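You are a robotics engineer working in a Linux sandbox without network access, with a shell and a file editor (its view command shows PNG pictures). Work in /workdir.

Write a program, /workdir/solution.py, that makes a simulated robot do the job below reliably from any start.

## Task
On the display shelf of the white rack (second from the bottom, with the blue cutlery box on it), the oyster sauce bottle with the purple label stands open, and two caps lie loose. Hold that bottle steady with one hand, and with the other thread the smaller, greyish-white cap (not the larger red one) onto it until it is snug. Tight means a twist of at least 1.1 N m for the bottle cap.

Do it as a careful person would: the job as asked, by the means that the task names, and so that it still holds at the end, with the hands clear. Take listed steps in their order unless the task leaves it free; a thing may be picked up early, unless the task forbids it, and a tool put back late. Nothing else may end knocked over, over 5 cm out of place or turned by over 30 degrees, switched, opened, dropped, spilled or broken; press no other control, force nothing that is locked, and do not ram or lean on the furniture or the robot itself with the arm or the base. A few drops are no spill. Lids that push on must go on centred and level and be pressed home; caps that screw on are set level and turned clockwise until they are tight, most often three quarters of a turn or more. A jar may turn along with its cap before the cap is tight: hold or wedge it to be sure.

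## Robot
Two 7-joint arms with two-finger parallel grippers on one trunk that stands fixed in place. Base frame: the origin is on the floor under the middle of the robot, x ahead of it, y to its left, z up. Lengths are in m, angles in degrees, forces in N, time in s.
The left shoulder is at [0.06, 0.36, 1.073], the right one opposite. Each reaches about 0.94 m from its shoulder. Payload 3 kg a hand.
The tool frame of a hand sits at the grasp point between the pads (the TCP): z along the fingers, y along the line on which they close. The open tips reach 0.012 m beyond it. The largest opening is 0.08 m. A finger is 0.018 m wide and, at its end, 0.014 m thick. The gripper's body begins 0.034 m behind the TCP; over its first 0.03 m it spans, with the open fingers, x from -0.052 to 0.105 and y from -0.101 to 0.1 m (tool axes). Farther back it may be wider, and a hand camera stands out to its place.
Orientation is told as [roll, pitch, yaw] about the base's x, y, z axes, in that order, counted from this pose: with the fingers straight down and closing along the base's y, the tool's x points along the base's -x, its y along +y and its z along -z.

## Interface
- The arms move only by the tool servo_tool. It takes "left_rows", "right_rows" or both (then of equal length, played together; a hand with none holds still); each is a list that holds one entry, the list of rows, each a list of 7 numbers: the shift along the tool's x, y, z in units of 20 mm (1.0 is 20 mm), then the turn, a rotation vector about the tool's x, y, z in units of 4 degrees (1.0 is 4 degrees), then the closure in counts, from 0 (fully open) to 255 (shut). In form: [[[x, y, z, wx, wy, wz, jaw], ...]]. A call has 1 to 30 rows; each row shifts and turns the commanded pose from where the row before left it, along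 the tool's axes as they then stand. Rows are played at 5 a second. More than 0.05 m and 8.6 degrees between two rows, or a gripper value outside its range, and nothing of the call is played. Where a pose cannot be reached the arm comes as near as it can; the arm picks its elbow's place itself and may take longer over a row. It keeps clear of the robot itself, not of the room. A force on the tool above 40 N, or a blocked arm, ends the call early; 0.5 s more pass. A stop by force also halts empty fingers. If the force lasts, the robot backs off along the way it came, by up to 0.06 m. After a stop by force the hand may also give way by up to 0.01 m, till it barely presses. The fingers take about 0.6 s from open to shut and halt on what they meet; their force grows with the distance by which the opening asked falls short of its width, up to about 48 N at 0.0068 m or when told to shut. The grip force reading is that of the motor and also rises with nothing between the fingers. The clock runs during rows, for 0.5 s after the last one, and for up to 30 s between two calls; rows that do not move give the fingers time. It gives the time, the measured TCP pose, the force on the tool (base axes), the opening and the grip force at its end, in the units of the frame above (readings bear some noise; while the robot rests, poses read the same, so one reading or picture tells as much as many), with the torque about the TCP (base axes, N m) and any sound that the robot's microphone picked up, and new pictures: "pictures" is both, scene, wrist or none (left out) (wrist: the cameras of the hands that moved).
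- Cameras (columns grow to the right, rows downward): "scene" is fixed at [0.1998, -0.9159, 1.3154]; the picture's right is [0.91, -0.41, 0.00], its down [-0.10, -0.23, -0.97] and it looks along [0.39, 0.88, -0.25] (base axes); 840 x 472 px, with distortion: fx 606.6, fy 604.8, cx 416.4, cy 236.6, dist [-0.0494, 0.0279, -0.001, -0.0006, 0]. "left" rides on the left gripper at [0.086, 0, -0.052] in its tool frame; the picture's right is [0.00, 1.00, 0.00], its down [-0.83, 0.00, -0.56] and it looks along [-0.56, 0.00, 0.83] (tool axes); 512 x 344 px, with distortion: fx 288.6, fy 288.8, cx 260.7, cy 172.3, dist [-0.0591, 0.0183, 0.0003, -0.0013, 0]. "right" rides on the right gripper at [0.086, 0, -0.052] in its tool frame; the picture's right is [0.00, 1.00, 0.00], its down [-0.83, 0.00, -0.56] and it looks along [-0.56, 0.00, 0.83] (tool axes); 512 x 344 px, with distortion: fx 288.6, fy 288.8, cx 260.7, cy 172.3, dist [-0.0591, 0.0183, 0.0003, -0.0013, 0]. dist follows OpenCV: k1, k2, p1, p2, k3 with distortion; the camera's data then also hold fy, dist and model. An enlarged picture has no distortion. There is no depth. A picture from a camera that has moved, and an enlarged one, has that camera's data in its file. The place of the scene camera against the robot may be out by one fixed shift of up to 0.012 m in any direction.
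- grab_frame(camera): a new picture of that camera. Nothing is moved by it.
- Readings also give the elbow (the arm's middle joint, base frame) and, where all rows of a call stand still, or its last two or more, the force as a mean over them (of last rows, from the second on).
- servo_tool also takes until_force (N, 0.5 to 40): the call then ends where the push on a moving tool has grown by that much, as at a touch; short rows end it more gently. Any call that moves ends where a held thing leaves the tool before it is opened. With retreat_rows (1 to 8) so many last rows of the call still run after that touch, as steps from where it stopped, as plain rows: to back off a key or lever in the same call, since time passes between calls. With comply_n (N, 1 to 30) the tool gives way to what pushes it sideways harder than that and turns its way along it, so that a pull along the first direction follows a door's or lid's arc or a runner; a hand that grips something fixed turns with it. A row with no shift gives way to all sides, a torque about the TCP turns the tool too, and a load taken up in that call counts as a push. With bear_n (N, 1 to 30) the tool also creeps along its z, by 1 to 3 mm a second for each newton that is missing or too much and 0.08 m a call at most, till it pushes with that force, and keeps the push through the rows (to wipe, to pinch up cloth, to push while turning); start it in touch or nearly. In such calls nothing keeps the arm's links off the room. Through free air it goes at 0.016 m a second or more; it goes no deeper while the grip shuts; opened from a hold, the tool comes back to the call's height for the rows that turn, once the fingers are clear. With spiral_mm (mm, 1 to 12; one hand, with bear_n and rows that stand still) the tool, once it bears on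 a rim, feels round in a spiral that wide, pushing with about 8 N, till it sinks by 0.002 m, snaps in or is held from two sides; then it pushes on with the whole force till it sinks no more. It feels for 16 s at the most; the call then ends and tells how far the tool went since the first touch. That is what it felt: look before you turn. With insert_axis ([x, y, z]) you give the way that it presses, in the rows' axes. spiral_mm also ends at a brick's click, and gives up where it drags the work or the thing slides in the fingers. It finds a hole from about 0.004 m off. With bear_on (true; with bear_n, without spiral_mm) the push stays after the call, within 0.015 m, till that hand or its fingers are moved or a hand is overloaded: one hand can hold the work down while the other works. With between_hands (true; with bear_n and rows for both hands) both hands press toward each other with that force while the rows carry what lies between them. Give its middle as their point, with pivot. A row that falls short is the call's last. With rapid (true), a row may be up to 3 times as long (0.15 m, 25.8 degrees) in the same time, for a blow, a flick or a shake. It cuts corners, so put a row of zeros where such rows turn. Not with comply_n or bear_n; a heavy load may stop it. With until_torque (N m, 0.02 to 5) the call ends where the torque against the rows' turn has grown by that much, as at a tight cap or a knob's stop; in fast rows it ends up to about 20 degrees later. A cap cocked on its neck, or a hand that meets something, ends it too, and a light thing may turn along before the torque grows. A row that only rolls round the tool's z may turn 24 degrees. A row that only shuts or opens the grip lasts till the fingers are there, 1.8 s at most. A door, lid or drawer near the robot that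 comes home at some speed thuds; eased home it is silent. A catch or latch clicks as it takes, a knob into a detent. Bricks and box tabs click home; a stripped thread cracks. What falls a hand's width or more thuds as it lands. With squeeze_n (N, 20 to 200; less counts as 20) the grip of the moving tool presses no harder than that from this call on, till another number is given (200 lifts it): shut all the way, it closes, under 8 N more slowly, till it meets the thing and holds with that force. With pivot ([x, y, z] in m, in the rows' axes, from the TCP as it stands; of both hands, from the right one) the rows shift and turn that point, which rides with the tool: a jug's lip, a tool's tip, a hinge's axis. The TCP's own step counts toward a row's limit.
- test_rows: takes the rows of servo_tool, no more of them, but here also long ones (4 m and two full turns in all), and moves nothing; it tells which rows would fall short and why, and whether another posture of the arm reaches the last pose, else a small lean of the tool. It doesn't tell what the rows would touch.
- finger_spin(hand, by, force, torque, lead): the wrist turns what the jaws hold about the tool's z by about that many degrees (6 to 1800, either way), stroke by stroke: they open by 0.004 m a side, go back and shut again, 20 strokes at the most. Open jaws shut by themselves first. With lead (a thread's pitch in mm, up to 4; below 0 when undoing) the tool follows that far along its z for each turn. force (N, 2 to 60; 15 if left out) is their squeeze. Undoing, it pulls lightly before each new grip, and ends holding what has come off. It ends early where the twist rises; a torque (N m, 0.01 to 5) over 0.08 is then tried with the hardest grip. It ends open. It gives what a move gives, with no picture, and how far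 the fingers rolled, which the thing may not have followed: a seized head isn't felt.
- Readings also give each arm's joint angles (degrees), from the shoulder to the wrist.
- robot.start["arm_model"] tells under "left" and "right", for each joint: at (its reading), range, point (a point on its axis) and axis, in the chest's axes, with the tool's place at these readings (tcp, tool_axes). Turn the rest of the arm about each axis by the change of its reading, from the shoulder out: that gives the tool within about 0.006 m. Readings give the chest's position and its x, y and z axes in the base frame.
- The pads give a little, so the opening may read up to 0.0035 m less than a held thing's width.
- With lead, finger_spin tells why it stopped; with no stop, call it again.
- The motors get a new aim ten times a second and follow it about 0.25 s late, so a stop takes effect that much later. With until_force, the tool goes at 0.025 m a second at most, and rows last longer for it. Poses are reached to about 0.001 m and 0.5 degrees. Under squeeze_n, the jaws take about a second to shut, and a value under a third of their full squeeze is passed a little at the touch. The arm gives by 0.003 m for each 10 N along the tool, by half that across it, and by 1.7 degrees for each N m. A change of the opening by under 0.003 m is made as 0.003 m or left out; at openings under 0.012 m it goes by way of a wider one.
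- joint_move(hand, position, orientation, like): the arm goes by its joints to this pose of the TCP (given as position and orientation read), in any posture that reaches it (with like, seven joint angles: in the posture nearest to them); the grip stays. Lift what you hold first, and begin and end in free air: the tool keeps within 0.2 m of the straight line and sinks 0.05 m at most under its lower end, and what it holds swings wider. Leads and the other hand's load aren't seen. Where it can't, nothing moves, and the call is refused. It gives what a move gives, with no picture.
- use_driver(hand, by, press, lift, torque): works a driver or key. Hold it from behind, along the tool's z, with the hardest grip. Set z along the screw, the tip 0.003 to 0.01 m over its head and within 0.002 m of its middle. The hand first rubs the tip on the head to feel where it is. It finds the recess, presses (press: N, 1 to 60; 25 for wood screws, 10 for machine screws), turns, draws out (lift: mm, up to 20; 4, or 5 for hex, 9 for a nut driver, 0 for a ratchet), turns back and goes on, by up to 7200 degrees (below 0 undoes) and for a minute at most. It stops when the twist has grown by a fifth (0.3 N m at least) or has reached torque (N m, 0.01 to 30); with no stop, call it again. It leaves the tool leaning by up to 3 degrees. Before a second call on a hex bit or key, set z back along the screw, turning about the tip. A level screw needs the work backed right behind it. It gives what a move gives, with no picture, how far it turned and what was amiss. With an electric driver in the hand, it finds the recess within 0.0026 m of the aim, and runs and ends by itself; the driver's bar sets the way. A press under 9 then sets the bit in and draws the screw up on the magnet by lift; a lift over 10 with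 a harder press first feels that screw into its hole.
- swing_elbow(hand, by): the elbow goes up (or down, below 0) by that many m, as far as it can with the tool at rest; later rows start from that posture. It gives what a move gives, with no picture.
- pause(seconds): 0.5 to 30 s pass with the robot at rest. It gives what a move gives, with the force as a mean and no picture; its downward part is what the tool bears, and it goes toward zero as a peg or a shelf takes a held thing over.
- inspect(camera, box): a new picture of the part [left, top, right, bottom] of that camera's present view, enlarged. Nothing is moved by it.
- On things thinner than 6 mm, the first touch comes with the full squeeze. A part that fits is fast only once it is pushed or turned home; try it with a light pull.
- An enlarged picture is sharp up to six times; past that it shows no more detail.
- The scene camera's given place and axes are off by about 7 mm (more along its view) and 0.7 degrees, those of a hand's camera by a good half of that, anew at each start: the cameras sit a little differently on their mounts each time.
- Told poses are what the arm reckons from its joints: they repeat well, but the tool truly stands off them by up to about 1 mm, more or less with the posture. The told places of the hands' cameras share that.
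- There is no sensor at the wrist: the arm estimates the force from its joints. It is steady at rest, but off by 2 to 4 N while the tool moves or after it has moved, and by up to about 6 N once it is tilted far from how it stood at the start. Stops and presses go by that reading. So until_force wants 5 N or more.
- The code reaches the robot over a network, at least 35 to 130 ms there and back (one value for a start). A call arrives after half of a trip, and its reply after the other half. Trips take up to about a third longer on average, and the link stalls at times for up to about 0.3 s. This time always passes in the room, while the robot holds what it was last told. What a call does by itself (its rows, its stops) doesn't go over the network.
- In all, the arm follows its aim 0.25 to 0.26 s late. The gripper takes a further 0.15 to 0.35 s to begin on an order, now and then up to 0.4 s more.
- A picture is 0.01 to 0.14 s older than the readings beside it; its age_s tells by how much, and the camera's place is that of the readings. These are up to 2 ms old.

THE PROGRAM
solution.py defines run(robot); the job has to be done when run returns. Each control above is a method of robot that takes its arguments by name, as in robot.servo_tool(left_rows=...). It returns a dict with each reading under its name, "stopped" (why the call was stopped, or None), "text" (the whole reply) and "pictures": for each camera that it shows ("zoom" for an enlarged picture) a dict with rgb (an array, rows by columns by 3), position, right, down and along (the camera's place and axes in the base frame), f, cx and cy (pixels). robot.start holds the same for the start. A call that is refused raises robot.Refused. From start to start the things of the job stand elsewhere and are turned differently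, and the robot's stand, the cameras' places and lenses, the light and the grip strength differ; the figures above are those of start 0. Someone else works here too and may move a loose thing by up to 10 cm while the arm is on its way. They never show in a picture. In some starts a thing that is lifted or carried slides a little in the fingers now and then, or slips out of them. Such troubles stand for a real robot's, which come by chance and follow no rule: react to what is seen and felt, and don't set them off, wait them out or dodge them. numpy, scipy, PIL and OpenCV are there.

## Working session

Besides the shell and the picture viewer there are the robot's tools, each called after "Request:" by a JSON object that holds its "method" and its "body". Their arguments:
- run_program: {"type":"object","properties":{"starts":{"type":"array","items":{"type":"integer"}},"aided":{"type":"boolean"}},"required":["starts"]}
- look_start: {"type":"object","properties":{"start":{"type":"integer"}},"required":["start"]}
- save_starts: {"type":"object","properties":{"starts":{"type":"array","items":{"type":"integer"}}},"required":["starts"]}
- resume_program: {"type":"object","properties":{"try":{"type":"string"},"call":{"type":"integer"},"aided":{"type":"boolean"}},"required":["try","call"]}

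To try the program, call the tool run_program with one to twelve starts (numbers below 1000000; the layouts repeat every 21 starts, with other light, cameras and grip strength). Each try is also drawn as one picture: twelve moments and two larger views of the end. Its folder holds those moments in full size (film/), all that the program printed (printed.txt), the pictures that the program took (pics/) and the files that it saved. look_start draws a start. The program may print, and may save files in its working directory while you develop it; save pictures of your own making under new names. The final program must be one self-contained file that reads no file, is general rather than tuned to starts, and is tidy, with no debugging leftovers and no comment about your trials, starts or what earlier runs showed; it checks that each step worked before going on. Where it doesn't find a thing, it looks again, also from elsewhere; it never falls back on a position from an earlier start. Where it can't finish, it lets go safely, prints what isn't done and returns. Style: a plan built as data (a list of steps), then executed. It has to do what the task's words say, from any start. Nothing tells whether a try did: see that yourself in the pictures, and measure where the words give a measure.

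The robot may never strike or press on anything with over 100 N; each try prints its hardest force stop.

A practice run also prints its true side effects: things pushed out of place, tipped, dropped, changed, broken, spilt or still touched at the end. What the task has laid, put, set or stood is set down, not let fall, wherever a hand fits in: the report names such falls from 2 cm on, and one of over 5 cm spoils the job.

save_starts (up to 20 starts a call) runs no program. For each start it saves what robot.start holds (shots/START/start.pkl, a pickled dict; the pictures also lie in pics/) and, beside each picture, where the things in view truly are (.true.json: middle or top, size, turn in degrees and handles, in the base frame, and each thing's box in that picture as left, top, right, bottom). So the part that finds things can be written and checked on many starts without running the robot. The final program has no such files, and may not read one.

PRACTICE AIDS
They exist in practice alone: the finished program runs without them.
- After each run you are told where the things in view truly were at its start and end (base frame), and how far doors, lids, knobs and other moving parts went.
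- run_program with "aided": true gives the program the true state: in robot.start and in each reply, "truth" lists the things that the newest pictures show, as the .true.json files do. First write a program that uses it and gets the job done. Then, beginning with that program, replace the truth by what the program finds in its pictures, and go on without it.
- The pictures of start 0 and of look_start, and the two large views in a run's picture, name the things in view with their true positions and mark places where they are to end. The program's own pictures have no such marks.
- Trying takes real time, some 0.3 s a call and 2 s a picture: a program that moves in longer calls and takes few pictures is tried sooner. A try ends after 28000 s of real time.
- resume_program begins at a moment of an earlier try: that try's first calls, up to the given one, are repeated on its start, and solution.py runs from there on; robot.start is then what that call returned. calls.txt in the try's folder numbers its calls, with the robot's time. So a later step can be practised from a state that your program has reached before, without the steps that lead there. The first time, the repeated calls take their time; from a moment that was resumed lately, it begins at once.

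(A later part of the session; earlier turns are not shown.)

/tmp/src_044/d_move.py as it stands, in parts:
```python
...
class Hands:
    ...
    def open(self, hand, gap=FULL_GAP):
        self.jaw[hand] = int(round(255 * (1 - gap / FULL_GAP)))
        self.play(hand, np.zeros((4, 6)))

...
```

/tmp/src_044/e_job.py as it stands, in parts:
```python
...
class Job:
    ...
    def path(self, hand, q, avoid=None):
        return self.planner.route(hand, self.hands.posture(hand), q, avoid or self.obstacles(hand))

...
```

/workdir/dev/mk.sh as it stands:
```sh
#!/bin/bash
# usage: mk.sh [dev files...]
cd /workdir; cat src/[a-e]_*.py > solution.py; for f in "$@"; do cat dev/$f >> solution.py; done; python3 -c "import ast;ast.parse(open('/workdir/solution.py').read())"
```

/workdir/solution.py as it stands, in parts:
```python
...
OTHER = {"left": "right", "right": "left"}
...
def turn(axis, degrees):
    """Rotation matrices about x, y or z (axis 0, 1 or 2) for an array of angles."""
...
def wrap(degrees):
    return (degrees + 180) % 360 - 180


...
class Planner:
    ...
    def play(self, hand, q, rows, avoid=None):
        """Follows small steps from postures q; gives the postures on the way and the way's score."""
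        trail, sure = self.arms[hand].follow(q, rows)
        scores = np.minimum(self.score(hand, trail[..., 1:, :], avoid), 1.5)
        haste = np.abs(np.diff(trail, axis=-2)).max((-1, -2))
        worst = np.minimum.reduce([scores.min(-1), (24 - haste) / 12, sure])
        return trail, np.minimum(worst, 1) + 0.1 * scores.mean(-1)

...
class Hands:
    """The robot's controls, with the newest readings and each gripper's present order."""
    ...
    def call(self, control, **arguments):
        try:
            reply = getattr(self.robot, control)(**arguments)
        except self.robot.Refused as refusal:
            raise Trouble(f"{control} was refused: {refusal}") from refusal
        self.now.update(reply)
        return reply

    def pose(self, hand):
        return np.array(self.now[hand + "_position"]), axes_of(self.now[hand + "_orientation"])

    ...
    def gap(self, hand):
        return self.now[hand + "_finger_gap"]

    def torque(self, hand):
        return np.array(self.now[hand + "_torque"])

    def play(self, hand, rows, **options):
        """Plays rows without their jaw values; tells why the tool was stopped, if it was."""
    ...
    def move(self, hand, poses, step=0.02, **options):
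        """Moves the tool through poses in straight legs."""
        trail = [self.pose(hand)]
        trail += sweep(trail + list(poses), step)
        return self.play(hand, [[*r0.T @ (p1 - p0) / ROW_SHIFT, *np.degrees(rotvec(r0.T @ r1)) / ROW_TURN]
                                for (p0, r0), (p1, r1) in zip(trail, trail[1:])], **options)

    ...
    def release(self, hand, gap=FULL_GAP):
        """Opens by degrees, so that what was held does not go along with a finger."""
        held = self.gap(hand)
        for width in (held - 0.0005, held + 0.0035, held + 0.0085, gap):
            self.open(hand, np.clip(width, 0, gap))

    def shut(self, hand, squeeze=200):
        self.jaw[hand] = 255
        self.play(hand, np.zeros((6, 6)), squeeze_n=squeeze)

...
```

Request:
{"method": "run_program", "body": {"starts": [157,158,159,160,163,164]}}

```text
start 157: the program ran to its end; ended at 491 s after 335 calls; force stops 0; side effects: none; picture: runs/045_start157/film.png
truly, at the start (base frame, m): oyster sauce bottle middle [0.819, 0.035, 0.89], turned -105.0 degrees; magnetic price tag middle [0.497, 0.082, 1.215], turned -90.0 degrees; magnetic price tag middle [0.497, -0.204, 1.215], turned -90.0 degrees; magnetic price tag middle [0.497, -0.036, 1.215], turned -90.0 degrees; oyster sauce bottle middle [0.586, -0.158, 1.326], turned -100.0 degrees; rice vinegar bottle middle [0.584, -0.04, 1.357], turned -77.0 degrees; oyster sauce bottle middle [0.583, -0.271, 1.326], turned -89.0 degrees; dark soy sauce bottle middle [0.588, 0.085, 1.357], turned -89.0 degrees; light soy sauce bottle middle [0.585, 0.196, 1.357], turned -77.0 degrees; magnetic price tag middle [0.497, -0.39, 1.215], turned -90.0 degrees; rice vinegar bottle middle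 [0.692, -0.039, 1.357], turned -87.0 degrees; sugar jar middle [0.589, -0.391, 1.283], turned -88.0 degrees; dark soy sauce bottle middle [0.695, 0.079, 1.357], turned -92.0 degrees; magnetic price tag middle [0.497, -0.508, 1.215], turned -90.0 degrees; sugar jar middle [0.698, -0.388, 1.283], turned -90.0 degrees; magnetic price tag middle [0.497, 0.002, 0.772], turned -90.0 degrees
truly, at the end (base frame, m): oyster sauce bottle middle [0.817, 0.035, 0.89], turned -112.0 degrees; magnetic price tag middle [0.497, 0.082, 1.215], turned -90.0 degrees; magnetic price tag middle [0.497, 0.2, 1.215], turned -90.0 degrees; magnetic price tag middle [0.497, 0.002, 0.772], turned -90.0 degrees; magnetic price tag middle [0.497, -0.036, 1.215], turned -90.0 degrees; display cutlery box lid middle [0.686, 0.226, 0.868], turned to -0.0 degrees (shut 0.0, open 110.0); cutlery box middle [0.686, 0.226, 0.831], turned -85.0 degrees; magnetic price tag middle [0.497, -0.204, 1.215], turned -90.0 degrees; dark soy sauce bottle middle [0.588, 0.085, 1.357], turned -89.0 degrees; light soy sauce bottle middle [0.585, 0.196, 1.357], turned -77.0 degrees; rice vinegar bottle middle [0.584, -0.04, 1.357], turned -77.0 degrees
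truly, parts that move: display cutlery box lid turns from 0 (shut) to 110 (open) degrees: -0 at the start, -0 to -0 on the way, -0 at the end; display carton flap turns from 0 (shut) to 170 (open) degrees: -0 at the start, -0 to -0 on the way, -0 at the end
The cap took a twist of 1.21 N m.
The cap is tight and the bottle stands in its place.

start 158: the program ran to its end; ended at 470 s after 318 calls; force stops 0; side effects: none; picture: runs/045_start158/film.png
truly, at the start (base frame, m): oyster sauce bottle middle [0.858, 0.086, 0.89], turned 126.0 degrees; magnetic price tag middle [0.697, -0.204, 1.215], turned -90.0 degrees; magnetic price tag middle [0.697, -0.39, 1.215], turned -90.0 degrees; magnetic price tag middle [0.697, 0.2, 1.215], turned -90.0 degrees; oyster sauce bottle middle [0.786, -0.158, 1.326], turned -100.0 degrees; oyster sauce bottle middle [0.783, -0.271, 1.326], turned -89.0 degrees; magnetic price tag middle [0.697, 0.082, 1.215], turned -90.0 degrees; sugar jar middle [0.788, -0.391, 1.283], turned -88.0 degrees; rice vinegar bottle middle [0.784, -0.04, 1.357], turned -77.0 degrees; oyster sauce bottle middle [0.895, -0.154, 1.326], turned -90.0 degrees; light soy sauce bottle middle [0.785, 0.196, 1.357], turned -77.0 degrees; jar lid middle [0.77, -0.3, 0.81], turned -90.0 degrees; rice vinegar bottle middle [0.892, -0.04, 1.357], turned -87.0 degrees; magnetic price tag middle [0.697, -0.282, 0.762], turned -90.0 degrees; jar lid middle [0.85, -0.426, 0.888], turned -92.0 degrees; magnetic price tag middle [0.697, 0.002, 0.772], turned -90.0 degrees
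truly, at the end (base frame, m): oyster sauce bottle middle [0.871, 0.07, 0.89], turned 97.0 degrees; magnetic price tag middle [0.697, 0.002, 0.772], turned -90.0 degrees; magnetic price tag middle [0.697, -0.036, 1.215], turned -90.0 degrees; magnetic price tag middle [0.697, 0.082, 1.215], turned -90.0 degrees; magnetic price tag middle [0.697, -0.204, 1.215], turned -90.0 degrees; bottle cap middle [0.871, 0.07, 0.977], turned -68.0 degrees; display cutlery box lid middle [0.886, 0.225, 0.868], turned to -0.0 degrees (shut 0.0, open 110.0); rice vinegar bottle middle [0.784, -0.04, 1.357], turned -77.0 degrees; cutlery box middle [0.886, 0.226, 0.831], turned -86.0 degrees; dark soy sauce bottle middle [0.788, 0.084, 1.357], turned -89.0 degrees; oyster sauce bottle middle [0.786, -0.158, 1.326], turned -100.0 degrees
truly, parts that move: display cutlery box lid turns from 0 (shut) to 110 (open) degrees: -0 at the start, -0 to -0 on the way, -0 at the end
The cap took a twist of 1.37 N m.
The cap is tight and the bottle stands in its place.

start 159: the program ran to its end; ended at 543 s after 356 calls; force stops 0; side effects: none; picture: runs/045_start159/film.png
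truly, at the start (base frame, m): oyster sauce bottle middle [0.779, 0.097, 0.89], turned 92.0 degrees; magnetic price tag middle [0.497, 0.2, 1.215], turned -90.0 degrees; magnetic price tag middle [0.497, -0.036, 1.215], turned -90.0 degrees; magnetic price tag middle [0.497, -0.204, 1.215], turned -90.0 degrees; magnetic price tag middle [0.497, 0.082, 1.215], turned -90.0 degrees; oyster sauce bottle middle [0.586, -0.158, 1.326], turned -100.0 degrees; rice vinegar bottle middle [0.584, -0.04, 1.357], turned -77.0 degrees; light soy sauce bottle middle [0.585, 0.196, 1.357], turned -77.0 degrees; magnetic price tag middle [0.497, -0.39, 1.215], turned -90.0 degrees; dark soy sauce bottle middle [0.588, 0.085, 1.357], turned -89.0 degrees; rice vinegar bottle middle [0.692, -0.039, 1.357], turned -87.0 degrees; display cutlery box lid middle [0.686, 0.226, 0.868], turned to -0.0 degrees (shut 0.0, open 110.0); dark soy sauce bottle middle [0.695, 0.079, 1.357], turned -92.0 degrees; cutlery box middle [0.686, 0.226, 0.831], turned -85.0 degrees; magnetic price tag middle [0.497, 0.002, 0.772], turned -90.0 degrees; jar lid middle [0.57, -0.3, 0.81], turned -90.0 degrees
truly, at the end (base frame, m): display cutlery box lid middle [0.686, 0.226, 0.868], turned to -0.0 degrees (shut 0.0, open 110.0); cutlery box middle [0.686, 0.226, 0.831], turned -85.0 degrees; bottle cap middle [0.78, 0.097, 0.977], turned 147.0 degrees
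truly, parts that move: display cutlery box lid turns from 0 (shut) to 110 (open) degrees: -0 at the start, -0 to -0 on the way, -0 at the end; display carton flap turns from 0 (shut) to 170 (open) degrees: -0 at the start, -0 to -0 on the way, -0 at the end
The cap took a twist of 1.21 N m.
The cap is tight and the bottle stands in its place.

start 160: the program ran to its end; ended at 391 s after 253 calls; force stops 0; side effects: none; picture: runs/045_start160/film.png
truly, at the start (base frame, m): oyster sauce bottle middle [0.632, -0.472, 0.89], turned 68.0 degrees; magnetic price tag middle [0.384, -0.602, 1.215], turned -135.0 degrees; magnetic price tag middle [0.503, -0.483, 1.215], turned -135.0 degrees; oyster sauce bottle middle [0.48, -0.632, 1.326], turned -145.0 degrees; magnetic price tag middle [0.586, -0.399, 1.215], turned -135.0 degrees; oyster sauce bottle middle [0.398, -0.71, 1.326], turned -134.0 degrees; rice vinegar bottle middle [0.562, -0.547, 1.357], turned -122.0 degrees; magnetic price tag middle [0.67, -0.316, 1.215], turned -135.0 degrees; sugar jar middle [0.317, -0.799, 1.283], turned -133.0 degrees; bottle cap middle [0.398, -0.71, 1.413], turned -134.0 degrees; jar lid middle [0.317, -0.799, 1.324], turned -133.0 degrees; oyster sauce bottle middle [0.559, -0.706, 1.326], turned -135.0 degrees; dark soy sauce bottle middle [0.652, -0.462, 1.357], turned -134.0 degrees; jar lid middle [0.368, -0.721, 0.81], turned -135.0 degrees; magnetic price tag middle [0.329, -0.657, 0.762], turned -135.0 degrees; rice vinegar bottle middle [0.639, -0.623, 1.357], turned -132.0 degrees
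truly, at the end (base frame, m): oyster sauce bottle middle [0.63, -0.474, 0.89], turned 68.0 degrees; bottle cap middle [0.63, -0.474, 0.977], turned -78.0 degrees; magnetic price tag middle [0.53, -0.456, 0.772], turned -135.0 degrees; magnetic price tag middle [0.586, -0.399, 1.215], turned -135.0 degrees; magnetic price tag middle [0.503, -0.483, 1.215], turned -135.0 degrees; magnetic price tag middle [0.67, -0.316, 1.215], turned -135.0 degrees; display cutlery box lid middle [0.821, -0.432, 0.868], turned to -0.0 degrees (shut 0.0, open 110.0); cutlery box middle [0.822, -0.431, 0.831], turned -130.0 degrees; magnetic price tag middle [0.384, -0.602, 1.215], turned -135.0 degrees; dark soy sauce bottle middle [0.652, -0.462, 1.357], turned -134.0 degrees; magnetic price tag middle [0.329, -0.657, 0.762], turned -135.0 degrees; rice vinegar bottle middle [0.562, -0.547, 1.357], turned -122.0 degrees; light soy sauce bottle middle [0.729, -0.381, 1.357], turned -122.0 degrees; oyster sauce bottle middle [0.48, -0.632, 1.326], turned -145.0 degrees; bottle cap middle [0.639, -0.76, 0.831], turned 105.0 degrees
truly, parts that move: display cutlery box lid turns from 0 (shut) to 110 (open) degrees: -0 at the start, -0 to -0 on the way, -0 at the end; display carton flap turns from 0 (shut) to 170 (open) degrees: -0 at the start, -0 to -0 on the way, -0 at the end
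The cap took a twist of 1.26 N m.
The cap is tight and the bottle stands in its place.

start 163: the program ran to its end; ended at 434 s after 289 calls; force stops 0; side effects: none; picture: runs/045_start163/film.png
truly, at the start (base frame, m): oyster sauce bottle middle [0.802, -0.007, 0.89], turned 155.0 degrees; magnetic price tag middle [0.547, -0.254, 1.215], turned -90.0 degrees; magnetic price tag middle [0.547, -0.086, 1.215], turned -90.0 degrees; magnetic price tag middle [0.547, 0.032, 1.215], turned -90.0 degrees; rice vinegar bottle middle [0.634, -0.09, 1.357], turned -77.0 degrees; light soy sauce bottle middle [0.635, 0.146, 1.357], turned -77.0 degrees; magnetic price tag middle [0.547, -0.44, 1.215], turned -90.0 degrees; dark soy sauce bottle middle [0.638, 0.034, 1.357], turned -89.0 degrees; magnetic price tag middle [0.547, -0.558, 1.215], turned -90.0 degrees; display cutlery box lid middle [0.736, 0.175, 0.868], turned to -0.0 degrees (shut 0.0, open 110.0); jar lid middle [0.62, -0.35, 0.81], turned -90.0 degrees; magnetic price tag middle [0.547, -0.048, 0.772], turned -90.0 degrees; bottle cap middle [0.67, -0.07, 0.807], turned -90.0 degrees
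truly, at the end (base frame, m): oyster sauce bottle middle [0.801, -0.01, 0.89], turned 137.0 degrees; magnetic price tag middle [0.547, 0.032, 1.215], turned -90.0 degrees; magnetic price tag middle [0.547, -0.086, 1.215], turned -90.0 degrees; magnetic price tag middle [0.547, 0.15, 1.215], turned -90.0 degrees; display cutlery box lid middle [0.736, 0.175, 0.868], turned to -0.0 degrees (shut 0.0, open 110.0); bottle cap middle [0.801, -0.01, 0.977], turned -115.0 degrees; magnetic price tag middle [0.547, -0.254, 1.215], turned -90.0 degrees; cutlery box middle [0.736, 0.176, 0.831], turned -86.0 degrees; light soy sauce bottle middle [0.783, -0.284, 0.831], turned 150.0 degrees; rice vinegar bottle middle [0.634, -0.09, 1.357], turned -77.0 degrees; magnetic price tag middle [0.547, -0.44, 1.215], turned -90.0 degrees; bottle cap middle [0.839, -0.186, 0.831], turned 150.0 degrees
truly, parts that move: display cutlery box lid turns from 0 (shut) to 110 (open) degrees: -0 at the start, -0 to -0 on the way, -0 at the end
The cap took a twist of 1.28 N m.
The cap is tight and the bottle stands in its place.

start 164: the program ran to its end; ended at 381 s after 243 calls; force stops 0; side effects: none; picture: runs/045_start164/film.png
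truly, at the start (base frame, m): oyster sauce bottle middle [0.571, -0.085, 0.89], turned 177.0 degrees; magnetic price tag middle [0.547, 0.132, 1.215], turned -90.0 degrees; magnetic price tag middle [0.547, -0.154, 1.215], turned -90.0 degrees; magnetic price tag middle [0.547, 0.014, 1.215], turned -90.0 degrees; magnetic price tag middle [0.547, -0.34, 1.215], turned -90.0 degrees; dark soy sauce bottle middle [0.638, 0.135, 1.357], turned -89.0 degrees; light soy sauce bottle middle [0.635, 0.246, 1.357], turned -77.0 degrees; oyster sauce bottle middle [0.636, -0.108, 1.326], turned -100.0 degrees; rice vinegar bottle middle [0.634, 0.01, 1.357], turned -77.0 degrees; magnetic price tag middle [0.547, -0.458, 1.215], turned -90.0 degrees; jar lid middle [0.62, -0.25, 0.81], turned -90.0 degrees; magnetic price tag middle [0.547, -0.232, 0.762], turned -90.0 degrees; jar lid middle [0.7, -0.376, 0.888], turned -92.0 degrees; jar lid middle [0.708, -0.449, 0.932], turned -104.0 degrees; sugar jar middle [0.7, -0.376, 0.847], turned -92.0 degrees; light soy sauce bottle middle [0.783, -0.184, 0.831], turned 150.0 degrees
truly, at the end (base frame, m): oyster sauce bottle middle [0.573, -0.085, 0.89], turned 169.0 degrees; bottle cap middle [0.573, -0.085, 0.977], turned -116.0 degrees; magnetic price tag middle [0.547, 0.052, 0.772], turned -90.0 degrees; magnetic price tag middle [0.547, -0.154, 1.215], turned -90.0 degrees; magnetic price tag middle [0.547, -0.232, 0.762], turned -90.0 degrees; magnetic price tag middle [0.547, 0.014, 1.215], turned -90.0 degrees; jar lid middle [0.62, -0.25, 0.81], turned -90.0 degrees; magnetic price tag middle [0.547, 0.132, 1.215], turned -90.0 degrees; display cutlery box lid middle [0.736, 0.276, 0.868], turned to -0.0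 degrees (shut 0.0, open 110.0); magnetic price tag middle [0.547, 0.25, 1.215], turned -90.0 degrees; cutlery box middle [0.736, 0.276, 0.831], turned -85.0 degrees; magnetic price tag middle [0.547, -0.34, 1.215], turned -90.0 degrees; light soy sauce bottle middle [0.783, -0.184, 0.831], turned 150.0 degrees; oyster sauce bottle middle [0.636, -0.108, 1.326], turned -100.0 degrees; jar lid middle [0.7, -0.376, 0.888], turned -92.0 degrees; rice vinegar bottle middle [0.634, 0.01, 1.357], turned -77.0 degrees
truly, parts that move: display cutlery box lid turns from 0 (shut) to 110 (open) degrees: -0 at the start, -0 to -0 on the way, -0 at the end; display carton flap turns from 0 (shut) to 170 (open) degrees: -0 at the start, -0 to -0 on the way, -0 at the end
The cap took a twist of 1.25 N m.
The cap is tight and the bottle stands in its place.
```

View /workdir/runs/045_start157/film.png

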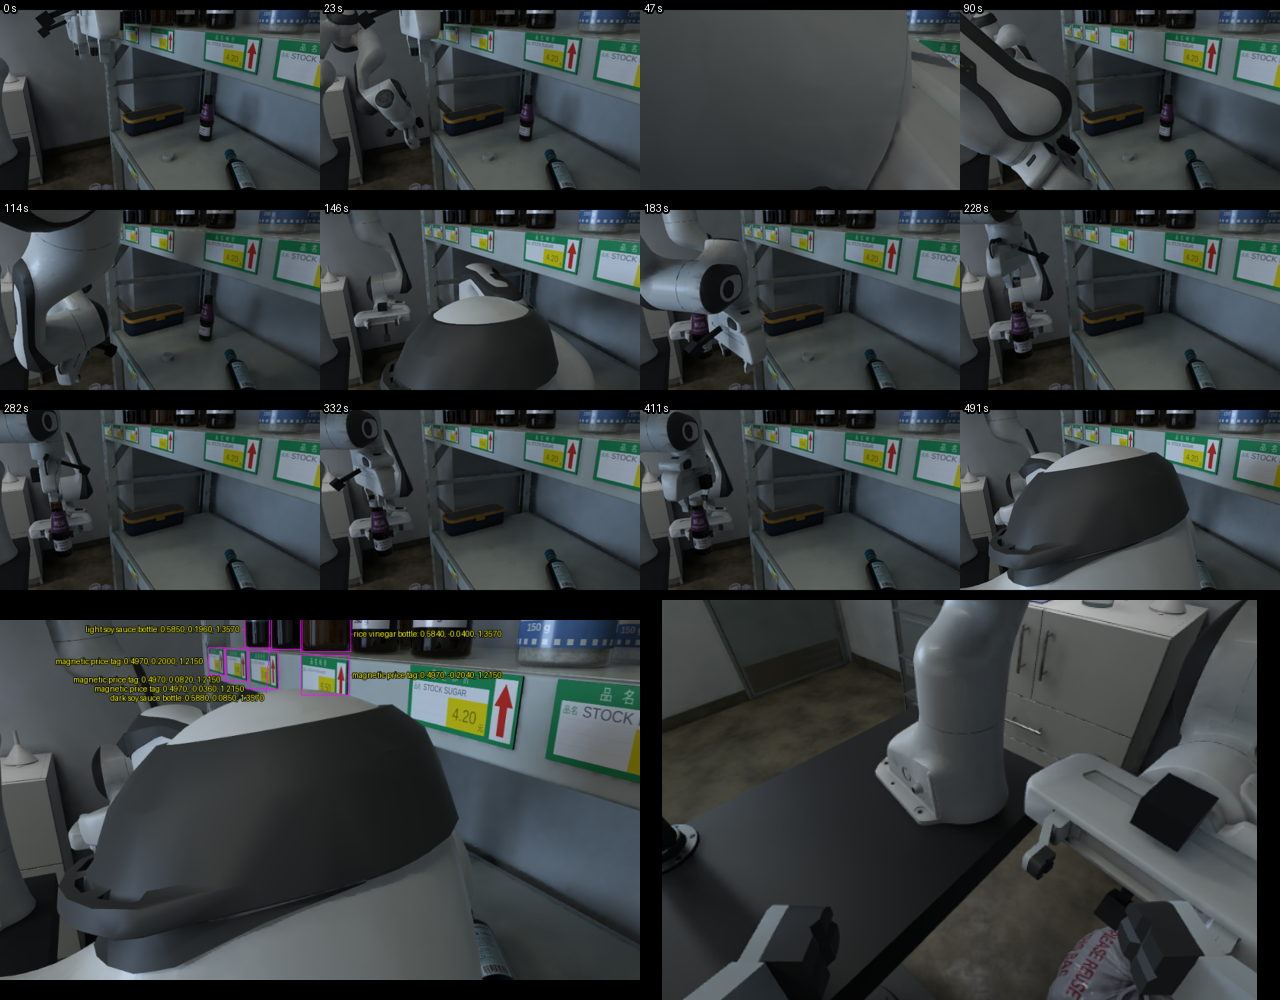

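```bash
cd /workdir && for r in 044_start148 044_start150 044_start154 044_start156; do echo $r; awk '/== tighten/{f=1} /== let go/{f=0} f' runs/$r/log.txt | awk '/twist/{printf "%s ",$2} /squeeze_n/{printf "| "}'; echo; done; awk '/== tighten/{f=1} /== let go/{f=0} f' runs/044_start150/log.txt | grep -v twist | sed -E 's/\[[^]]*\] gap/gap/; s/F \[[^]]*\]//; s/sc [0-9.]+//' | cut -c1-150 | sed -n 1,50p
```

```text
044_start148
-0.02 | 0.62 0.36 0.58 0.73 0.79 0.83 0.74 0.57 0.81 0.69 0.77 1.06 0.86 -0.10 | 0.53 0.71 0.89 1.04 0.94 0.78 0.84 0.76 0.54 0.73 0.75 0.80 0.82 -0.05 | 0.76 0.47 0.48 0.78 0.89 1.00 1.04 1.04 0.86 0.78 0.78 0.70 0.99 -0.06 | 0.68 0.86 0.62 0.61 0.66 1.11 1.01 0.71 0.72 0.77 0.69 0.86 1.06 -0.10 | 0.81 0.77 0.72 0.69 0.86 1.16 0.98 0.88 0.92 0.76 0.71 0.85 1.00 -0.03 | 0.95 1.00 0.82 0.56 0.60 0.82 1.05 0.89 0.83 0.79 0.89 0.73 0.91 
044_start150
0.09 | 0.22 0.52 0.76 0.83 0.98 1.15 1.27 1.09 1.01 0.83 0.89 0.72 0.89 0.17 | 0.95 0.92 0.82 0.89 0.75 0.72 1.15 1.27 0.98 0.81 0.61 0.58 0.90 0.12 | 0.92 0.97 0.92 0.75 0.63 0.66 1.12 1.08 0.99 0.92 0.55 0.72 1.09 0.12 | 0.94 1.05 0.86 0.86 0.65 0.77 1.30 1.17 1.02 0.78 0.73 0.91 1.17 -0.01 | 0.82 0.91 1.00 0.91 0.64 0.72 1.23 1.05 0.94 0.76 0.97 1.02 1.26 0.09 | 0.85 0.96 0.96 0.66 0.42 0.58 1.05 1.04 0.86 0.76 0.64 0.76 1.18 
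044_start154
-0.07 | 0.45 0.64 0.70 0.92 0.75 0.57 0.71 1.14 1.09 1.06 1.08 1.22 0.85 -0.08 | 0.72 0.69 0.61 1.00 1.02 0.89 0.73 0.55 0.47 0.91 1.20 0.91 0.74 
044_start156
-0.41 | 0.18 0.29 0.37 0.65 0.72 0.72 0.75 0.63 0.35 0.16 0.42 0.75 0.72 -0.32 | 0.56 0.51 0.47 0.31 0.61 0.73 0.77 0.58 0.38 0.26 0.20 0.59 0.75 -0.43 | 0.58 0.48 0.35 0.18 0.17 0.63 0.71 0.53 0.37 0.21 0.16 0.42 0.94 -0.33 | 0.47 0.62 0.38 0.35 0.23 0.41 0.72 0.44 0.49 0.24 0.03 0.50 0.88 
== tighten the cap
147 t233 servo r gap 0.0375/0.0507 g41  Tz -0.43/0.15 q7 -67  b ([0.5, 0.002, 0.928], 76.0, 1) c ([0.5, 0.001, 1.015], -64.0, 1) 
148 t234 servo r gap 0.0414/0.0507 g0  Tz -0.10/-0.07 q7 -67  b ([0.5, 0.002, 0.927], 75.0, 1) c ([0.5, 0.001, 1.014], -65.0, 1) 
149 t236 servo r gap 0.0465/0.0507 g0  Tz -0.07/-0.07 q7 -67  b ([0.5, 0.002, 0.927], 75.0, 1) c ([0.5, 0.001, 1.014], -65.0, 1) 
150 t237 servo r gap 0.0496/0.0505 g0  Tz -0.05/-0.07 q7 -67  b ([0.5, 0.002, 0.927], 75.0, 1) c ([0.5, 0.001, 1.014], -65.0, 1) 
151 t239 servo r gap 0.0496/0.0505 g0  Tz -0.02/-0.01 q7 -6  b ([0.5, 0.002, 0.927], 75.0, 1) c ([0.5, 0.001, 1.014], -65.0, 1) 
152 t240 servo r gap 0.0496/0.0505 g0  Tz 0.00/-0.17 q7 -7  b ([0.5, 0.002, 0.927], 75.0, 1) c ([0.5, 0.001, 1.014], -65.0, 1) 
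153 t241 servo r gap 0.0496/0.0505 g0  Tz 0.00/-0.18 q7 -5  b ([0.5, 0.002, 0.927], 75.0, 1) c ([0.5, 0.001, 1.014], -65.0, 1) 
154 t243 servo r{'squeeze_n': 200} gap 0.0371/0.0505 g42  Tz 0.01/-0.20 q7 -5  b ([0.5, 0.002, 0.927], 75.0, 1) c ([0.5, 0.001, 1.014], -65.0, 1) 
155 t244 servo r gap 0.0371/0.0505 g42  Tz 0.14/-0.29 q7 -2  b ([0.5, 0.001, 0.927], 75.0, 1) c ([0.5, 0.001, 1.015], -68.0, 1) 
156 t246 servo r gap 0.0371/0.0505 g42  Tz 0.47/-0.57 q7 2  b ([0.5, 0.001, 0.928], 74.0, 0) c ([0.499, 0.001, 1.015], -72.0, 0) 
157 t247 servo r gap 0.0371/0.0505 g42  Tz 0.68/-0.83 q7 6  b ([0.5, 0.001, 0.928], 74.0, 0) c ([0.499, 0.001, 1.015], -76.0, 1) 
158 t248 servo r gap 0.0371/0.0505 g42  Tz 0.75/-0.90 q7 9  b ([0.5, 0.001, 0.928], 74.0, 0) c ([0.499, 0.001, 1.015], -79.0, 0) 
159 t249 servo r gap 0.0371/0.0505 g42  Tz 0.94/-1.01 q7 12  b ([0.5, 0.001, 0.928], 73.0, 0) c ([0.499, 0.001, 1.015], -83.0, 0) 
160 t251 servo r gap 0.0371/0.0505 g42  Tz 0.98/-1.31 q7 16  b ([0.5, 0.001, 0.928], 71.0, 0) c ([0.5, 0.001, 1.015], -87.0, 0) 
161 t252 servo r gap 0.0372/0.0505 g42  Tz 1.09/-1.44 q7 19  b ([0.5, 0.001, 0.928], 71.0, 0) c ([0.5, 0.001, 1.015], -89.0, 0) 
162 t253 servo r gap 0.0372/0.0507 g42  Tz 1.00/-1.16 q7 23  b ([0.5, 0.001, 0.928], 70.0, 0) c ([0.5, 0.001, 1.015], -92.0, 0) 
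163 t254 servo r gap 0.0372/0.0507 g42  Tz 0.85/-1.16 q7 28  b ([0.5, 0.001, 0.928], 70.0, 1) c ([0.499, 0.001, 1.015], -95.0, 1) 
164 t256 servo r gap 0.0377/0.0507 g42  Tz 0.66/-1.00 q7 32  b ([0.5, 0.0, 0.928], 70.0, 0) c ([0.499, 0.0, 1.015], -94.0, 0) 
165 t257 servo r gap 0.0377/0.0507 g42  Tz 0.76/-1.01 q7 36  b ([0.5, 0.001, 0.928], 70.0, 0) c ([0.499, 0.001, 1.015], -94.0, 0) 
166 t258 servo r gap 0.0374/0.0507 g42  Tz 0.61/-0.81 q7 40  b ([0.5, 0.001, 0.928], 70.0, 1) c ([0.499, 0.001, 1.015], -94.0, 1) 
167 t259 servo r gap 0.0371/0.0507 g42  Tz 0.69/-1.08 q7 43  b ([0.501, 0.001, 0.927], 70.0, 0) c ([0.5, 0.001, 1.014], -94.0, 0) 
168 t261 servo r gap 0.0371/0.0507 g42  Tz 0.66/-1.07 q7 43  b ([0.501, 0.001, 0.927], 70.0, 0) c ([0.5, 0.001, 1.014], -94.0, 0) 
169 t262 servo r gap 0.0400/0.0507 g0  Tz -0.07/-0.25 q7 45  b ([0.5, 0.001, 0.927], 72.0, 1) c ([0.499, 0.001, 1.014], -92.0, 1) 
170 t264 servo r gap 0.0451/0.0507 g0  Tz -0.08/-0.25 q7 45  b ([0.5, 0.001, 0.927], 72.0, 1) c ([0.499, 0.001, 1.014], -92.0, 1) 
171 t266 servo r gap 0.0501/0.0507 g0  Tz -0.04/-0.23 q7 45  b ([0.5, 0.001, 0.927], 72.0, 1) c ([0.499, 0.001, 1.014], -92.0, 1) 
172 t267 servo r gap 0.0501/0.0507 g0  Tz -0.12/-0.35 q7 -3  b ([0.5, 0.001, 0.927], 72.0, 1) c ([0.499, 0.001, 1.014], -92.0, 1) 
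173 t268 servo r gap 0.0501/0.0507 g0  Tz -0.01/-0.33 q7 -3  b ([0.5, 0.001, 0.927], 72.0, 1) c ([0.499, 0.001, 1.014], -92.0, 1) 
174 t269 servo r gap 0.0501/0.0507 g0  Tz 0.00/-0.33 q7 -1  b ([0.5, 0.001, 0.927], 72.0, 1) c ([0.499, 0.001, 1.014], -92.0, 1) 
175 t271 servo r{'squeeze_n': 200} gap 0.0372/0.0507 g42  Tz -0.18/-0.23 q7 -2  b ([0.5, 0.001, 0.927], 72.0, 1) c ([0.499, 0.001, 1.014], -92.0, 1) 
176 t273 servo r gap 0.0372/0.0507 g42  Tz 0.77/-1.12 q7 1  b ([0.499, 0.001, 0.927], 70.0, 1) c ([0.499, 0.001, 1.014], -94.0, 1) 
177 t274 servo r gap 0.0375/0.0507 g42  Tz 0.74/-1.09 q7 4  b ([0.499, 0.001, 0.927], 70.0, 1) c ([0.498, 0.0, 1.014], -94.0, 1) 
178 t275 servo r gap 0.0377/0.0507 g42  Tz 0.68/-0.95 q7 8  b ([0.5, 0.001, 0.927], 70.0, 1) c ([0.499, 0.0, 1.014], -94.0, 1) 
179 t276 servo r gap 0.0375/0.0507 g42  Tz 0.78/-0.99 q7 12  b ([0.5, 0.001, 0.927], 70.0, 1) c ([0.499, 0.001, 1.014], -94.0, 1) 
180 t278 servo r gap 0.0372/0.0507 g42  Tz 0.60/-0.90 q7 16  b ([0.5, 0.001, 0.927], 71.0, 1) c ([0.499, 0.001, 1.014], -94.0, 1) 
181 t279 servo r gap 0.0371/0.0507 g41  Tz 0.52/-0.90 q7 20  b ([0.5, 0.001, 0.927], 71.0, 1) c ([0.499, 0.001, 1.014], -94.0, 1) 
182 t280 servo r gap 0.0371/0.0507 g41  Tz 0.95/-1.35 q7 24  b ([0.5, 0.001, 0.927], 70.0, 1) c ([0.499, 0.001, 1.014], -95.0, 1) 
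183 t281 servo r gap 0.0372/0.0507 g42  Tz 1.07/-1.46 q7 27  b ([0.499, 0.001, 0.927], 69.0, 1) c ([0.498, 0.001, 1.014], -95.0, 1) 
184 t282 servo r gap 0.0375/0.0507 g42  Tz 0.84/-1.11 q7 31  b ([0.5, 0.001, 0.927], 70.0, 0) c ([0.5, 0.001, 1.014], -95.0, 1) 
185 t284 servo r gap 0.0377/0.0507 g42  Tz 0.64/-0.97 q7 34  b ([0.5, 0.001, 0.927], 70.0, 1) c ([0.499, 0.0, 1.014], -94.0, 1) 
186 t285 servo r gap 0.0374/0.0507 g42  Tz 0.49/-0.73 q7 38  b ([0.5, 0.001, 0.927], 70.0, 1) c ([0.499, 0.0, 1.014], -94.0, 1) 
187 t286 servo r gap 0.0372/0.0507 g42  Tz 0.58/-0.58 q7 42  b ([0.5, 0.001, 0.927], 70.0, 0) c ([0.5, 0.0, 1.014], -94.0, 0) 
188 t287 servo r gap 0.0371/0.0507 g41  Tz 0.85/-0.94 q7 46  b ([0.5, 0.001, 0.927], 70.0, 0) c ([0.499, 0.0, 1.014], -95.0, 0) 
189 t289 servo r gap 0.0371/0.0507 g41  Tz 0.74/-0.85 q7 46  b ([0.5, 0.001, 0.927], 70.0, 0) c ([0.5, 0.001, 1.014], -95.0, 0) 
190 t290 servo r gap 0.0400/0.0507 g0  Tz -0.26/-0.40 q7 48  b ([0.5, 0.001, 0.927], 71.0, 1) c ([0.499, 0.001, 1.014], -92.0, 1) 
191 t292 servo r gap 0.0451/0.0507 g0  Tz -0.24/-0.41 q7 48  b ([0.5, 0.001, 0.927], 71.0, 1) c ([0.499, 0.001, 1.014], -92.0, 1) 
192 t294 servo r gap 0.0501/0.0507 g0  Tz -0.22/-0.41 q7 48  b ([0.5, 0.001, 0.927], 71.0, 1) c ([0.499, 0.001, 1.014], -92.0, 1) 
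193 t295 servo r gap 0.0501/0.0507 g0  Tz -0.07/-0.30 q7 -4  b ([0.5, 0.001, 0.928], 71.0, 1) c ([0.499, 0.001, 1.015], -92.0, 1) 
194 t296 servo r gap 0.0501/0.0507 g0  Tz -0.08/-0.32 q7 -3  b ([0.5, 0.001, 0.927], 71.0, 1) c ([0.499, 0.001, 1.014], -92.0, 1) 
195 t297 servo r gap 0.0501/0.0507 g0  Tz -0.09/-0.32 q7 -1  b ([0.5, 0.001, 0.927], 71.0, 1) c ([0.499, 0.001, 1.014], -92.0, 1) 
```

```bash
cd /workdir/dev && cat tw2.py | head -30; cat > t49.py <<'E'
import glob,re,numpy as np,os
rows=[]
for R in sorted(glob.glob('/workdir/runs/0[234]*_start*/')):
    if not os.path.exists(R+'log.txt'): continue
    T=open(R+'log.txt').read()
    if '== tighten' not in T or '== let go' not in T: continue
    L=T.split('== tighten')[-1].split('== let go')[0].split('\n')
    pts=[];rel=None;stroke=0;idle=None;g=0;free=[]
    for l in L:
        m=re.search(r'g(\d+) .*b \(\[.*?\], (-?[\d.]+), \d+\) c \(\[.*?\], (-?[\d.]+),',l)
        if m:
            rel=float(m[2])-float(m[3]); gg=int(m[1]); g=max(g,gg)
            if 'squeeze_n' in l: stroke+=1; idle=last
        elif l.startswith('   twist'):
            last=float(l.split()[1])
            if rel is not None and idle is not None and gg>20: pts.append((stroke,rel,last-idle))
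        elif 'servo' in l: rel=None
    if len(pts)<5: continue
    P=np.array(pts); P[:,1]=(P[:,1]-P[0,1]+180)%360-180
    # rising part: points at which the cap is at its farthest so far and still moving
    far=np.maximum.accumulate(P[:,1]); mv=np.r_[True,np.diff(far)>=2]&(P[:,0]==1)
    if mv.sum()<3: continue
    rows.append((R.split('/')[-2],g,P,mv))
A=[np.polyfit(P[mv,1],P[mv,2],1)[0] for _,_,P,mv in rows]
print('n',len(rows),'slope N m/deg',np.percentile(A,[10,25,50,75,90]).round(3))
k=np.median(A)
out=[]
for n,g,P,mv in rows:
    off=np.mean(P[mv,2]-k*P[mv,1]); out.append((g,off+k*np.sort(P[:,1])[-2:].mean(),P[:,2].max(),np.polyfit(P[mv,1],P[mv,2],1)[0],mv.sum(),n))
for o in sorted(out): print('g%d by angle %.2f peak %.2f slope %.3f n%d %s'%o)
E
python3 t49.py
```

```text
import re,sys
L=open('/workdir/runs/'+sys.argv[1]+'/log.txt').read().split('\n'); step=''; n=0
for l in L:
    if l.startswith('=='): step=l
    if any(k in step for k in ('set the cap','run the','tighten','hold the bottle steady')):
        m=re.search(r'^ *(\d+) \S+ servo (.)(\S*.*?) \[(.*?)\] gap (\S+) g(\d+) F \[(.*?)\] Tz (\S+) q7 (\S+).* b \(\[(.*?)\], (\S+), (\S+)\) c \(\[(.*?)\], (\S+), (\S+)\)',l)
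        if m and n<int(sys.argv[2]):
            n+=1; b=eval(m[10]); c=eval(m[13]); p=[float(x) for x in m[4].split()]
            print(m[1],m[2],m[3][2:7],'gap',m[5],'g',m[6],'F',' '.join(m[7].split()),'Tz',m[8],'q7',m[9],'by',m[11],m[12],'cy',m[14],'dz %.0f'%((c[2]-b[2])*1000),'c-tcp %.0f %.0f %.0f'%tuple((c[i]-p[i])*1000 for i in range(3)))Traceback (most recent call last):
  File "/workdir/dev/t49.py", line 13, in <module>
    if 'squeeze_n' in l: stroke+=1; idle=last
                                         ^^^^
NameError: name 'last' is not defined. Did you mean: 'list'?
```

```bash
cd /workdir/dev && sed -i 's/pts=\[\];rel=None/pts=[];last=None;rel=None/' t49.py && python3 t49.py
```

```text
n 43 slope N m/deg [0.022 0.03  0.036 0.04  0.045]
g36 by angle 1.18 peak 1.37 slope 0.036 n6 025_start55
g36 by angle 1.19 peak 1.39 slope 0.036 n7 042_start147
g36 by angle 1.20 peak 1.38 slope 0.041 n5 030_start72
g37 by angle 1.16 peak 1.28 slope 0.025 n5 032_start98
g38 by angle 1.13 peak 1.29 slope -0.003 n6 042_start165
g38 by angle 1.16 peak 1.36 slope 0.017 n5 025_start52
g38 by angle 1.17 peak 1.25 slope 0.032 n6 044_start151
g38 by angle 1.19 peak 1.27 slope 0.044 n5 044_start152
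g39 by angle 1.26 peak 1.31 slope 0.031 n5 029_start65
g40 by angle 1.39 peak 1.36 slope 0.035 n5 044_start155
g41 by angle 1.19 peak 1.23 slope 0.038 n6 027_start58
g41 by angle 1.25 peak 1.29 slope 0.036 n7 044_start154
g42 by angle 1.18 peak 1.34 slope -0.007 n6 027_start60
g42 by angle 1.22 peak 1.43 slope 0.025 n6 030_start82
g42 by angle 1.23 peak 1.25 slope 0.035 n6 030_start78
g42 by angle 1.31 peak 1.26 slope 0.042 n6 025_start54
g42 by angle 1.32 peak 1.26 slope 0.034 n7 027_start61
g42 by angle 1.32 peak 1.28 slope 0.029 n5 044_start149
g42 by angle 1.35 peak 1.38 slope 0.041 n5 025_start48
g42 by angle 1.38 peak 1.31 slope 0.037 n7 039_start131
g43 by angle 1.15 peak 1.27 slope 0.040 n9 044_start150
g43 by angle 1.25 peak 1.30 slope 0.037 n6 029_start81
g43 by angle 1.26 peak 1.29 slope 0.042 n5 025_start53
g43 by angle 1.29 peak 1.33 slope 0.021 n5 042_start162
g44 by angle 1.24 peak 1.27 slope 0.034 n5 029_start59
g44 by angle 1.26 peak 1.28 slope 0.037 n6 027_start59
g45 by angle 1.14 peak 1.36 slope 0.051 n6 029_start56
g45 by angle 1.15 peak 1.23 slope 0.022 n7 027_start50
g45 by angle 1.31 peak 1.65 slope 0.034 n5 042_start161
g46 by angle 1.23 peak 1.27 slope 0.038 n6 032_start77
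g46 by angle 1.29 peak 1.38 slope 0.028 n7 030_start71
g46 by angle 1.38 peak 1.26 slope 0.029 n6 030_start77
g47 by angle 1.22 peak 1.43 slope 0.043 n7 029_start57
g47 by angle 1.26 peak 1.26 slope 0.050 n3 044_start148
g47 by angle 1.32 peak 1.34 slope 0.050 n5 042_start153
g48 by angle 1.04 peak 1.29 slope -0.004 n6 027_start62
g48 by angle 1.22 peak 1.31 slope 0.054 n6 030_start102
g48 by angle 1.33 peak 1.37 slope 0.038 n6 044_start156
g49 by angle 1.22 peak 1.41 slope 0.035 n5 032_start119
g50 by angle 1.18 peak 1.32 slope 0.045 n7 025_start49
g50 by angle 1.27 peak 1.27 slope 0.039 n4 029_start51
g50 by angle 1.34 peak 1.34 slope 0.034 n5 042_start133
g51 by angle 1.23 peak 1.37 slope 0.036 n6 039_start132
```

```bash
cd /workdir && grep -l finger_spin dev/*.py runs/*/calls.txt | head; cat >> dev/t49.py <<'E'
print('gain by stroke (deg)')
for n,g,P,mv in sorted(rows,key=lambda r:r[1]):
    print('g%d'%g,[int(np.sort(P[P[:,0]<=s,1])[-2:].mean().round()) for s in range(1,int(P[-1,0])+1)],end='; ')
E
cd dev; python3 t49.py | tail -1; cat > t50.py <<'E'
import glob,re,numpy as np,os
out=[]
for R in sorted(glob.glob('/workdir/runs/0[234]*_start*/')):
    if not os.path.exists(R+'log.txt'): continue
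    T=open(R+'log.txt').read()
    if '== tighten' not in T or '== let go' not in T: continue
    L=T.split('== tighten')[-1].split('== let go')[0].split('\n'); pts=[];t=idle=None
    for l in L:
        m=re.search(r' g(\d+) .*Tz (\S+)/(\S+) ',l)
        if m:
            if 'squeeze_n' in l: idle=t
            t=np.array([float(m[2]),-float(m[3])]); g=int(m[1])
        elif l.startswith('   twist') and idle is not None and g>20: pts.append(t-idle)
    if len(pts)>8:
        P=np.array(pts); out.append((P.mean(0)[0],P.mean(0)[1],P.std(0)[0],P.std(0)[1],P[:,0].max(),P[:,1].max()))
O=np.array(out); print(len(O),'mean w/h, std w/h, max w/h',O.mean(0).round(3),O.std(0).round(3),'min',O.min(0).round(2))
E
python3 t50.py
```

```text
runs/010_start5/calls.txt
g36 [18, 18, 18]; g36 [14, 18, 18]; g36 [20, 20, 21]; g37 [12, 13, 13, 13, 13]; g38 [13, 14, 14, 14, 14]; g38 [14, 18, 18, 18, 18, 18]; g38 [15, 16, 16]; g38 [15, 15, 15, 15]; g39 [14, 14, 14]; g40 [15, 15, 15]; g41 [17, 17, 17]; g41 [18, 19]; g42 [12, 12, 16, 16]; g42 [16, 17]; g42 [16, 17, 17, 17, 17]; g42 [18, 20, 20, 20, 20]; g42 [16, 16, 16]; g42 [14, 15, 15]; g42 [20, 20]; g42 [16, 16]; g43 [11, 11, 11]; g43 [18, 18, 18]; g43 [13, 14]; g43 [22, 22, 22, 22, 22, 22]; g44 [16, 16]; g44 [11, 11, 15, 16]; g45 [15, 15, 16, 16, 16]; g45 [16, 17, 17, 17, 17]; g45 [15, 16]; g46 [13, 13, 13, 13, 13]; g46 [16, 16]; g46 [14, 15]; g47 [19, 19, 19, 19, 19]; g47 [13, 20, 20, 20, 20, 20]; g47 [8, 11, 16, 16, 16, 16]; g48 [16, 16]; g48 [18, 18, 18, 18]; g48 [15, 19, 20, 20]; g49 [16, 22, 22]; g50 [15, 22, 22]; g50 [11, 17, 17]; g50 [12, 14]; g51 [18, 18, 18, 18]; 47 mean w/h, std w/h, max w/h [0.889 0.893 0.204 0.22  1.345 1.371] [0.055 0.062 0.022 0.029 0.087 0.117] min [0.79 0.73 0.16 0.16 1.19 1.19]
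```

```bash
cd /workdir && cat dev/exp13.py | head -40; grep -n -A1 "finger_spin" runs/010_start5/calls.txt | cut -c1-200 | head; cat runs/010_start5/printed.txt | cut -c1-220 | tail -12; grep -n -B3 "== let go" runs/042_start147/log.txt | cut -c1-220; grep -n "team" runs/042_start147/log.txt
```

```text
def run(robot):
    H=Hands(robot); H.jaw['right']=255
    p,r=H.pose('right'); r2=turn(2,-30)@r
    print(H.move('right',[(p,r2)],0.01))
    print(H.move('right',[(p-0.027*UP,r2)],0.002,until_force=8))
    H.release('right'); H.move('right',[backed(H.pose('right'),0.1)])
71:71 113.1 s finger_spin
72-72 113.2 s grab_frame
turn2 [0.4519 0.1019 1.0189] [-0.2, -0.6, 16.7] gap 0.0375 grip 17.3 F [ 4.4 -1.7  6.3] T [-0.35, 0.09, 0.09] None 
   >> right joints allow a turn about the tool's z of: [80.0, -270.0]
   B [0.4496 0.1044 0.8951] [80.5, -89.5, -164.0] gap 0.052 grip 44.2 F [-5.7  4.  -4.1] T [-0.15, -0.22, -0.27] None 
  [turn2] t=82 bottle ([0.449, 0.101, 0.925], 87.0, 0) cap ([0.449, 0.102, 1.012], -90.0, 0)
turn3 [0.4515 0.1011 1.019 ] [0.0, -0.7, 8.8] gap 0.0373 grip 16.6 F [ 2.1  0.2 -0.9] T [-0.05, 0.31, -0.43] stopped in row 3 (right hand): the torque grew by the amount asked; the commanded pose is now the measured one 
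   >> right joints allow a turn about the tool's z of: [70.0, -280.0] | stopped in row 3 (right hand): the torque grew by the amount asked; the commanded pose is now the measured one
   B [0.4494 0.1038 0.8947] [86.9, -89.2, -170.2] gap 0.052 grip 44.1 F [-1.8  0.6 -1.3] T [-0.19, -0.06, 0.17] stopped in row 3 (right hand): the torque grew by the amount asked; the commanded pose is now the measured o
  [turn3] t=83 bottle ([0.449, 0.101, 0.925], 87.0, 1) cap ([0.448, 0.101, 1.012], -94.0, 1)
spin [0.4533 0.0971 1.0162] [-0.4, 0.8, 126.4] gap 0.0 grip 34.9 F [1.5 2.2 0.4] T [-0.38, 0.21, 0.02] the grip shut on nothing 
   >> fingers rolled: 104.0 | strokes: 2 | stopped: the grip shut on nothing
   B [0.4491 0.1039 0.8942] [78.5, -89.3, -162.6] gap 0.0513 grip 41.2 F [-3.   1.3 -1.9] T [-0.35, -0.11, -0.06] the grip shut on nothing 
  [spin] t=113 bottle ([0.447, 0.107, 0.926], 87.0, 13) cap ([0.443, 0.126, 1.011], -100.0, 13)
435-330 t488 servo l [ 0.5504 -0.0006  1.0169] gap 0.0376/0.0512 g36 F [ 3.1 -2.  -1.5] Tz 0.84/-0.73 q7 -17 sc 1.36 b ([0.55, -0.001, 0.928], 6.0, 1) c ([0.549, 0.001, 1.015], 121.0, 1) 
436-   twist 0.79
437-   cpu 0.1 rss 332 MB
438:== let go of the cap
59:   team left 0.86 [0.55 0.   0.84] carry 0.90 dip 10 legs 5 entry 0.90 hold 1.15
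```

```bash
cd /workdir && awk '$2>486 && $2<491' runs/042_start147/calls.txt | cut -c1-100; cp solution.py /tmp/solution_045.py; cat > dev/exp14.py <<'E'

def run(robot):
    H=Hands(robot); W=[h for h in OTHER if H.gap(h)<0.045][0]; K=OTHER[W]; H.jaw={'left':255,'right':255}
    def rel():
        r=H.call('grab_frame',camera=W); t=[x for x in r['truth'] if x['centre'][2]<1.15]
        r=H.call('grab_frame',camera='scene'); t+=[x for x in r['truth'] if x['centre'][2]<1.15]
        c=[x for x in t if x['name']=='bottle cap' and x['centre'][2]>.95]; b=[x for x in t if x['name']=='oyster sauce bottle']
        return b and c and (wrap(c[0]['yaw']-b[0]['yaw']),b[0]['yaw'],b[0]['tilt'])
    home=H.pose(W); print('start',rel())
    for name,rows,opts in [('12x4',[[0]*5+[3]]*4,{}),('24x2',[[0]*5+[6]]*2,{}),('24x2',[[0]*5+[5.9]]*2,{}),('rapid',[[0]*5+[6.4]]*2,dict(rapid=True)),('slow',[[0]*5+[.4]]*30,{})]:
        H.release(W,0.05); H.move(W,[(home[0],home[1]@turn(2,-52))],0.005); H.shut(W)
        s=H.play(W,rows+[[0]*6]*2,**opts)
        print(name,s,H.torque(W)[2],H.torque(K)[2],H.gap(W),H.gap(K),rel())
    H.release(W,0.05); print(rel())
E
dev/mk.sh exp14.py
```

```text
329 486.7 s servo_tool
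330 487.9 s servo_tool
331 489.2 s servo_tool
332 490.6 s servo_tool
```

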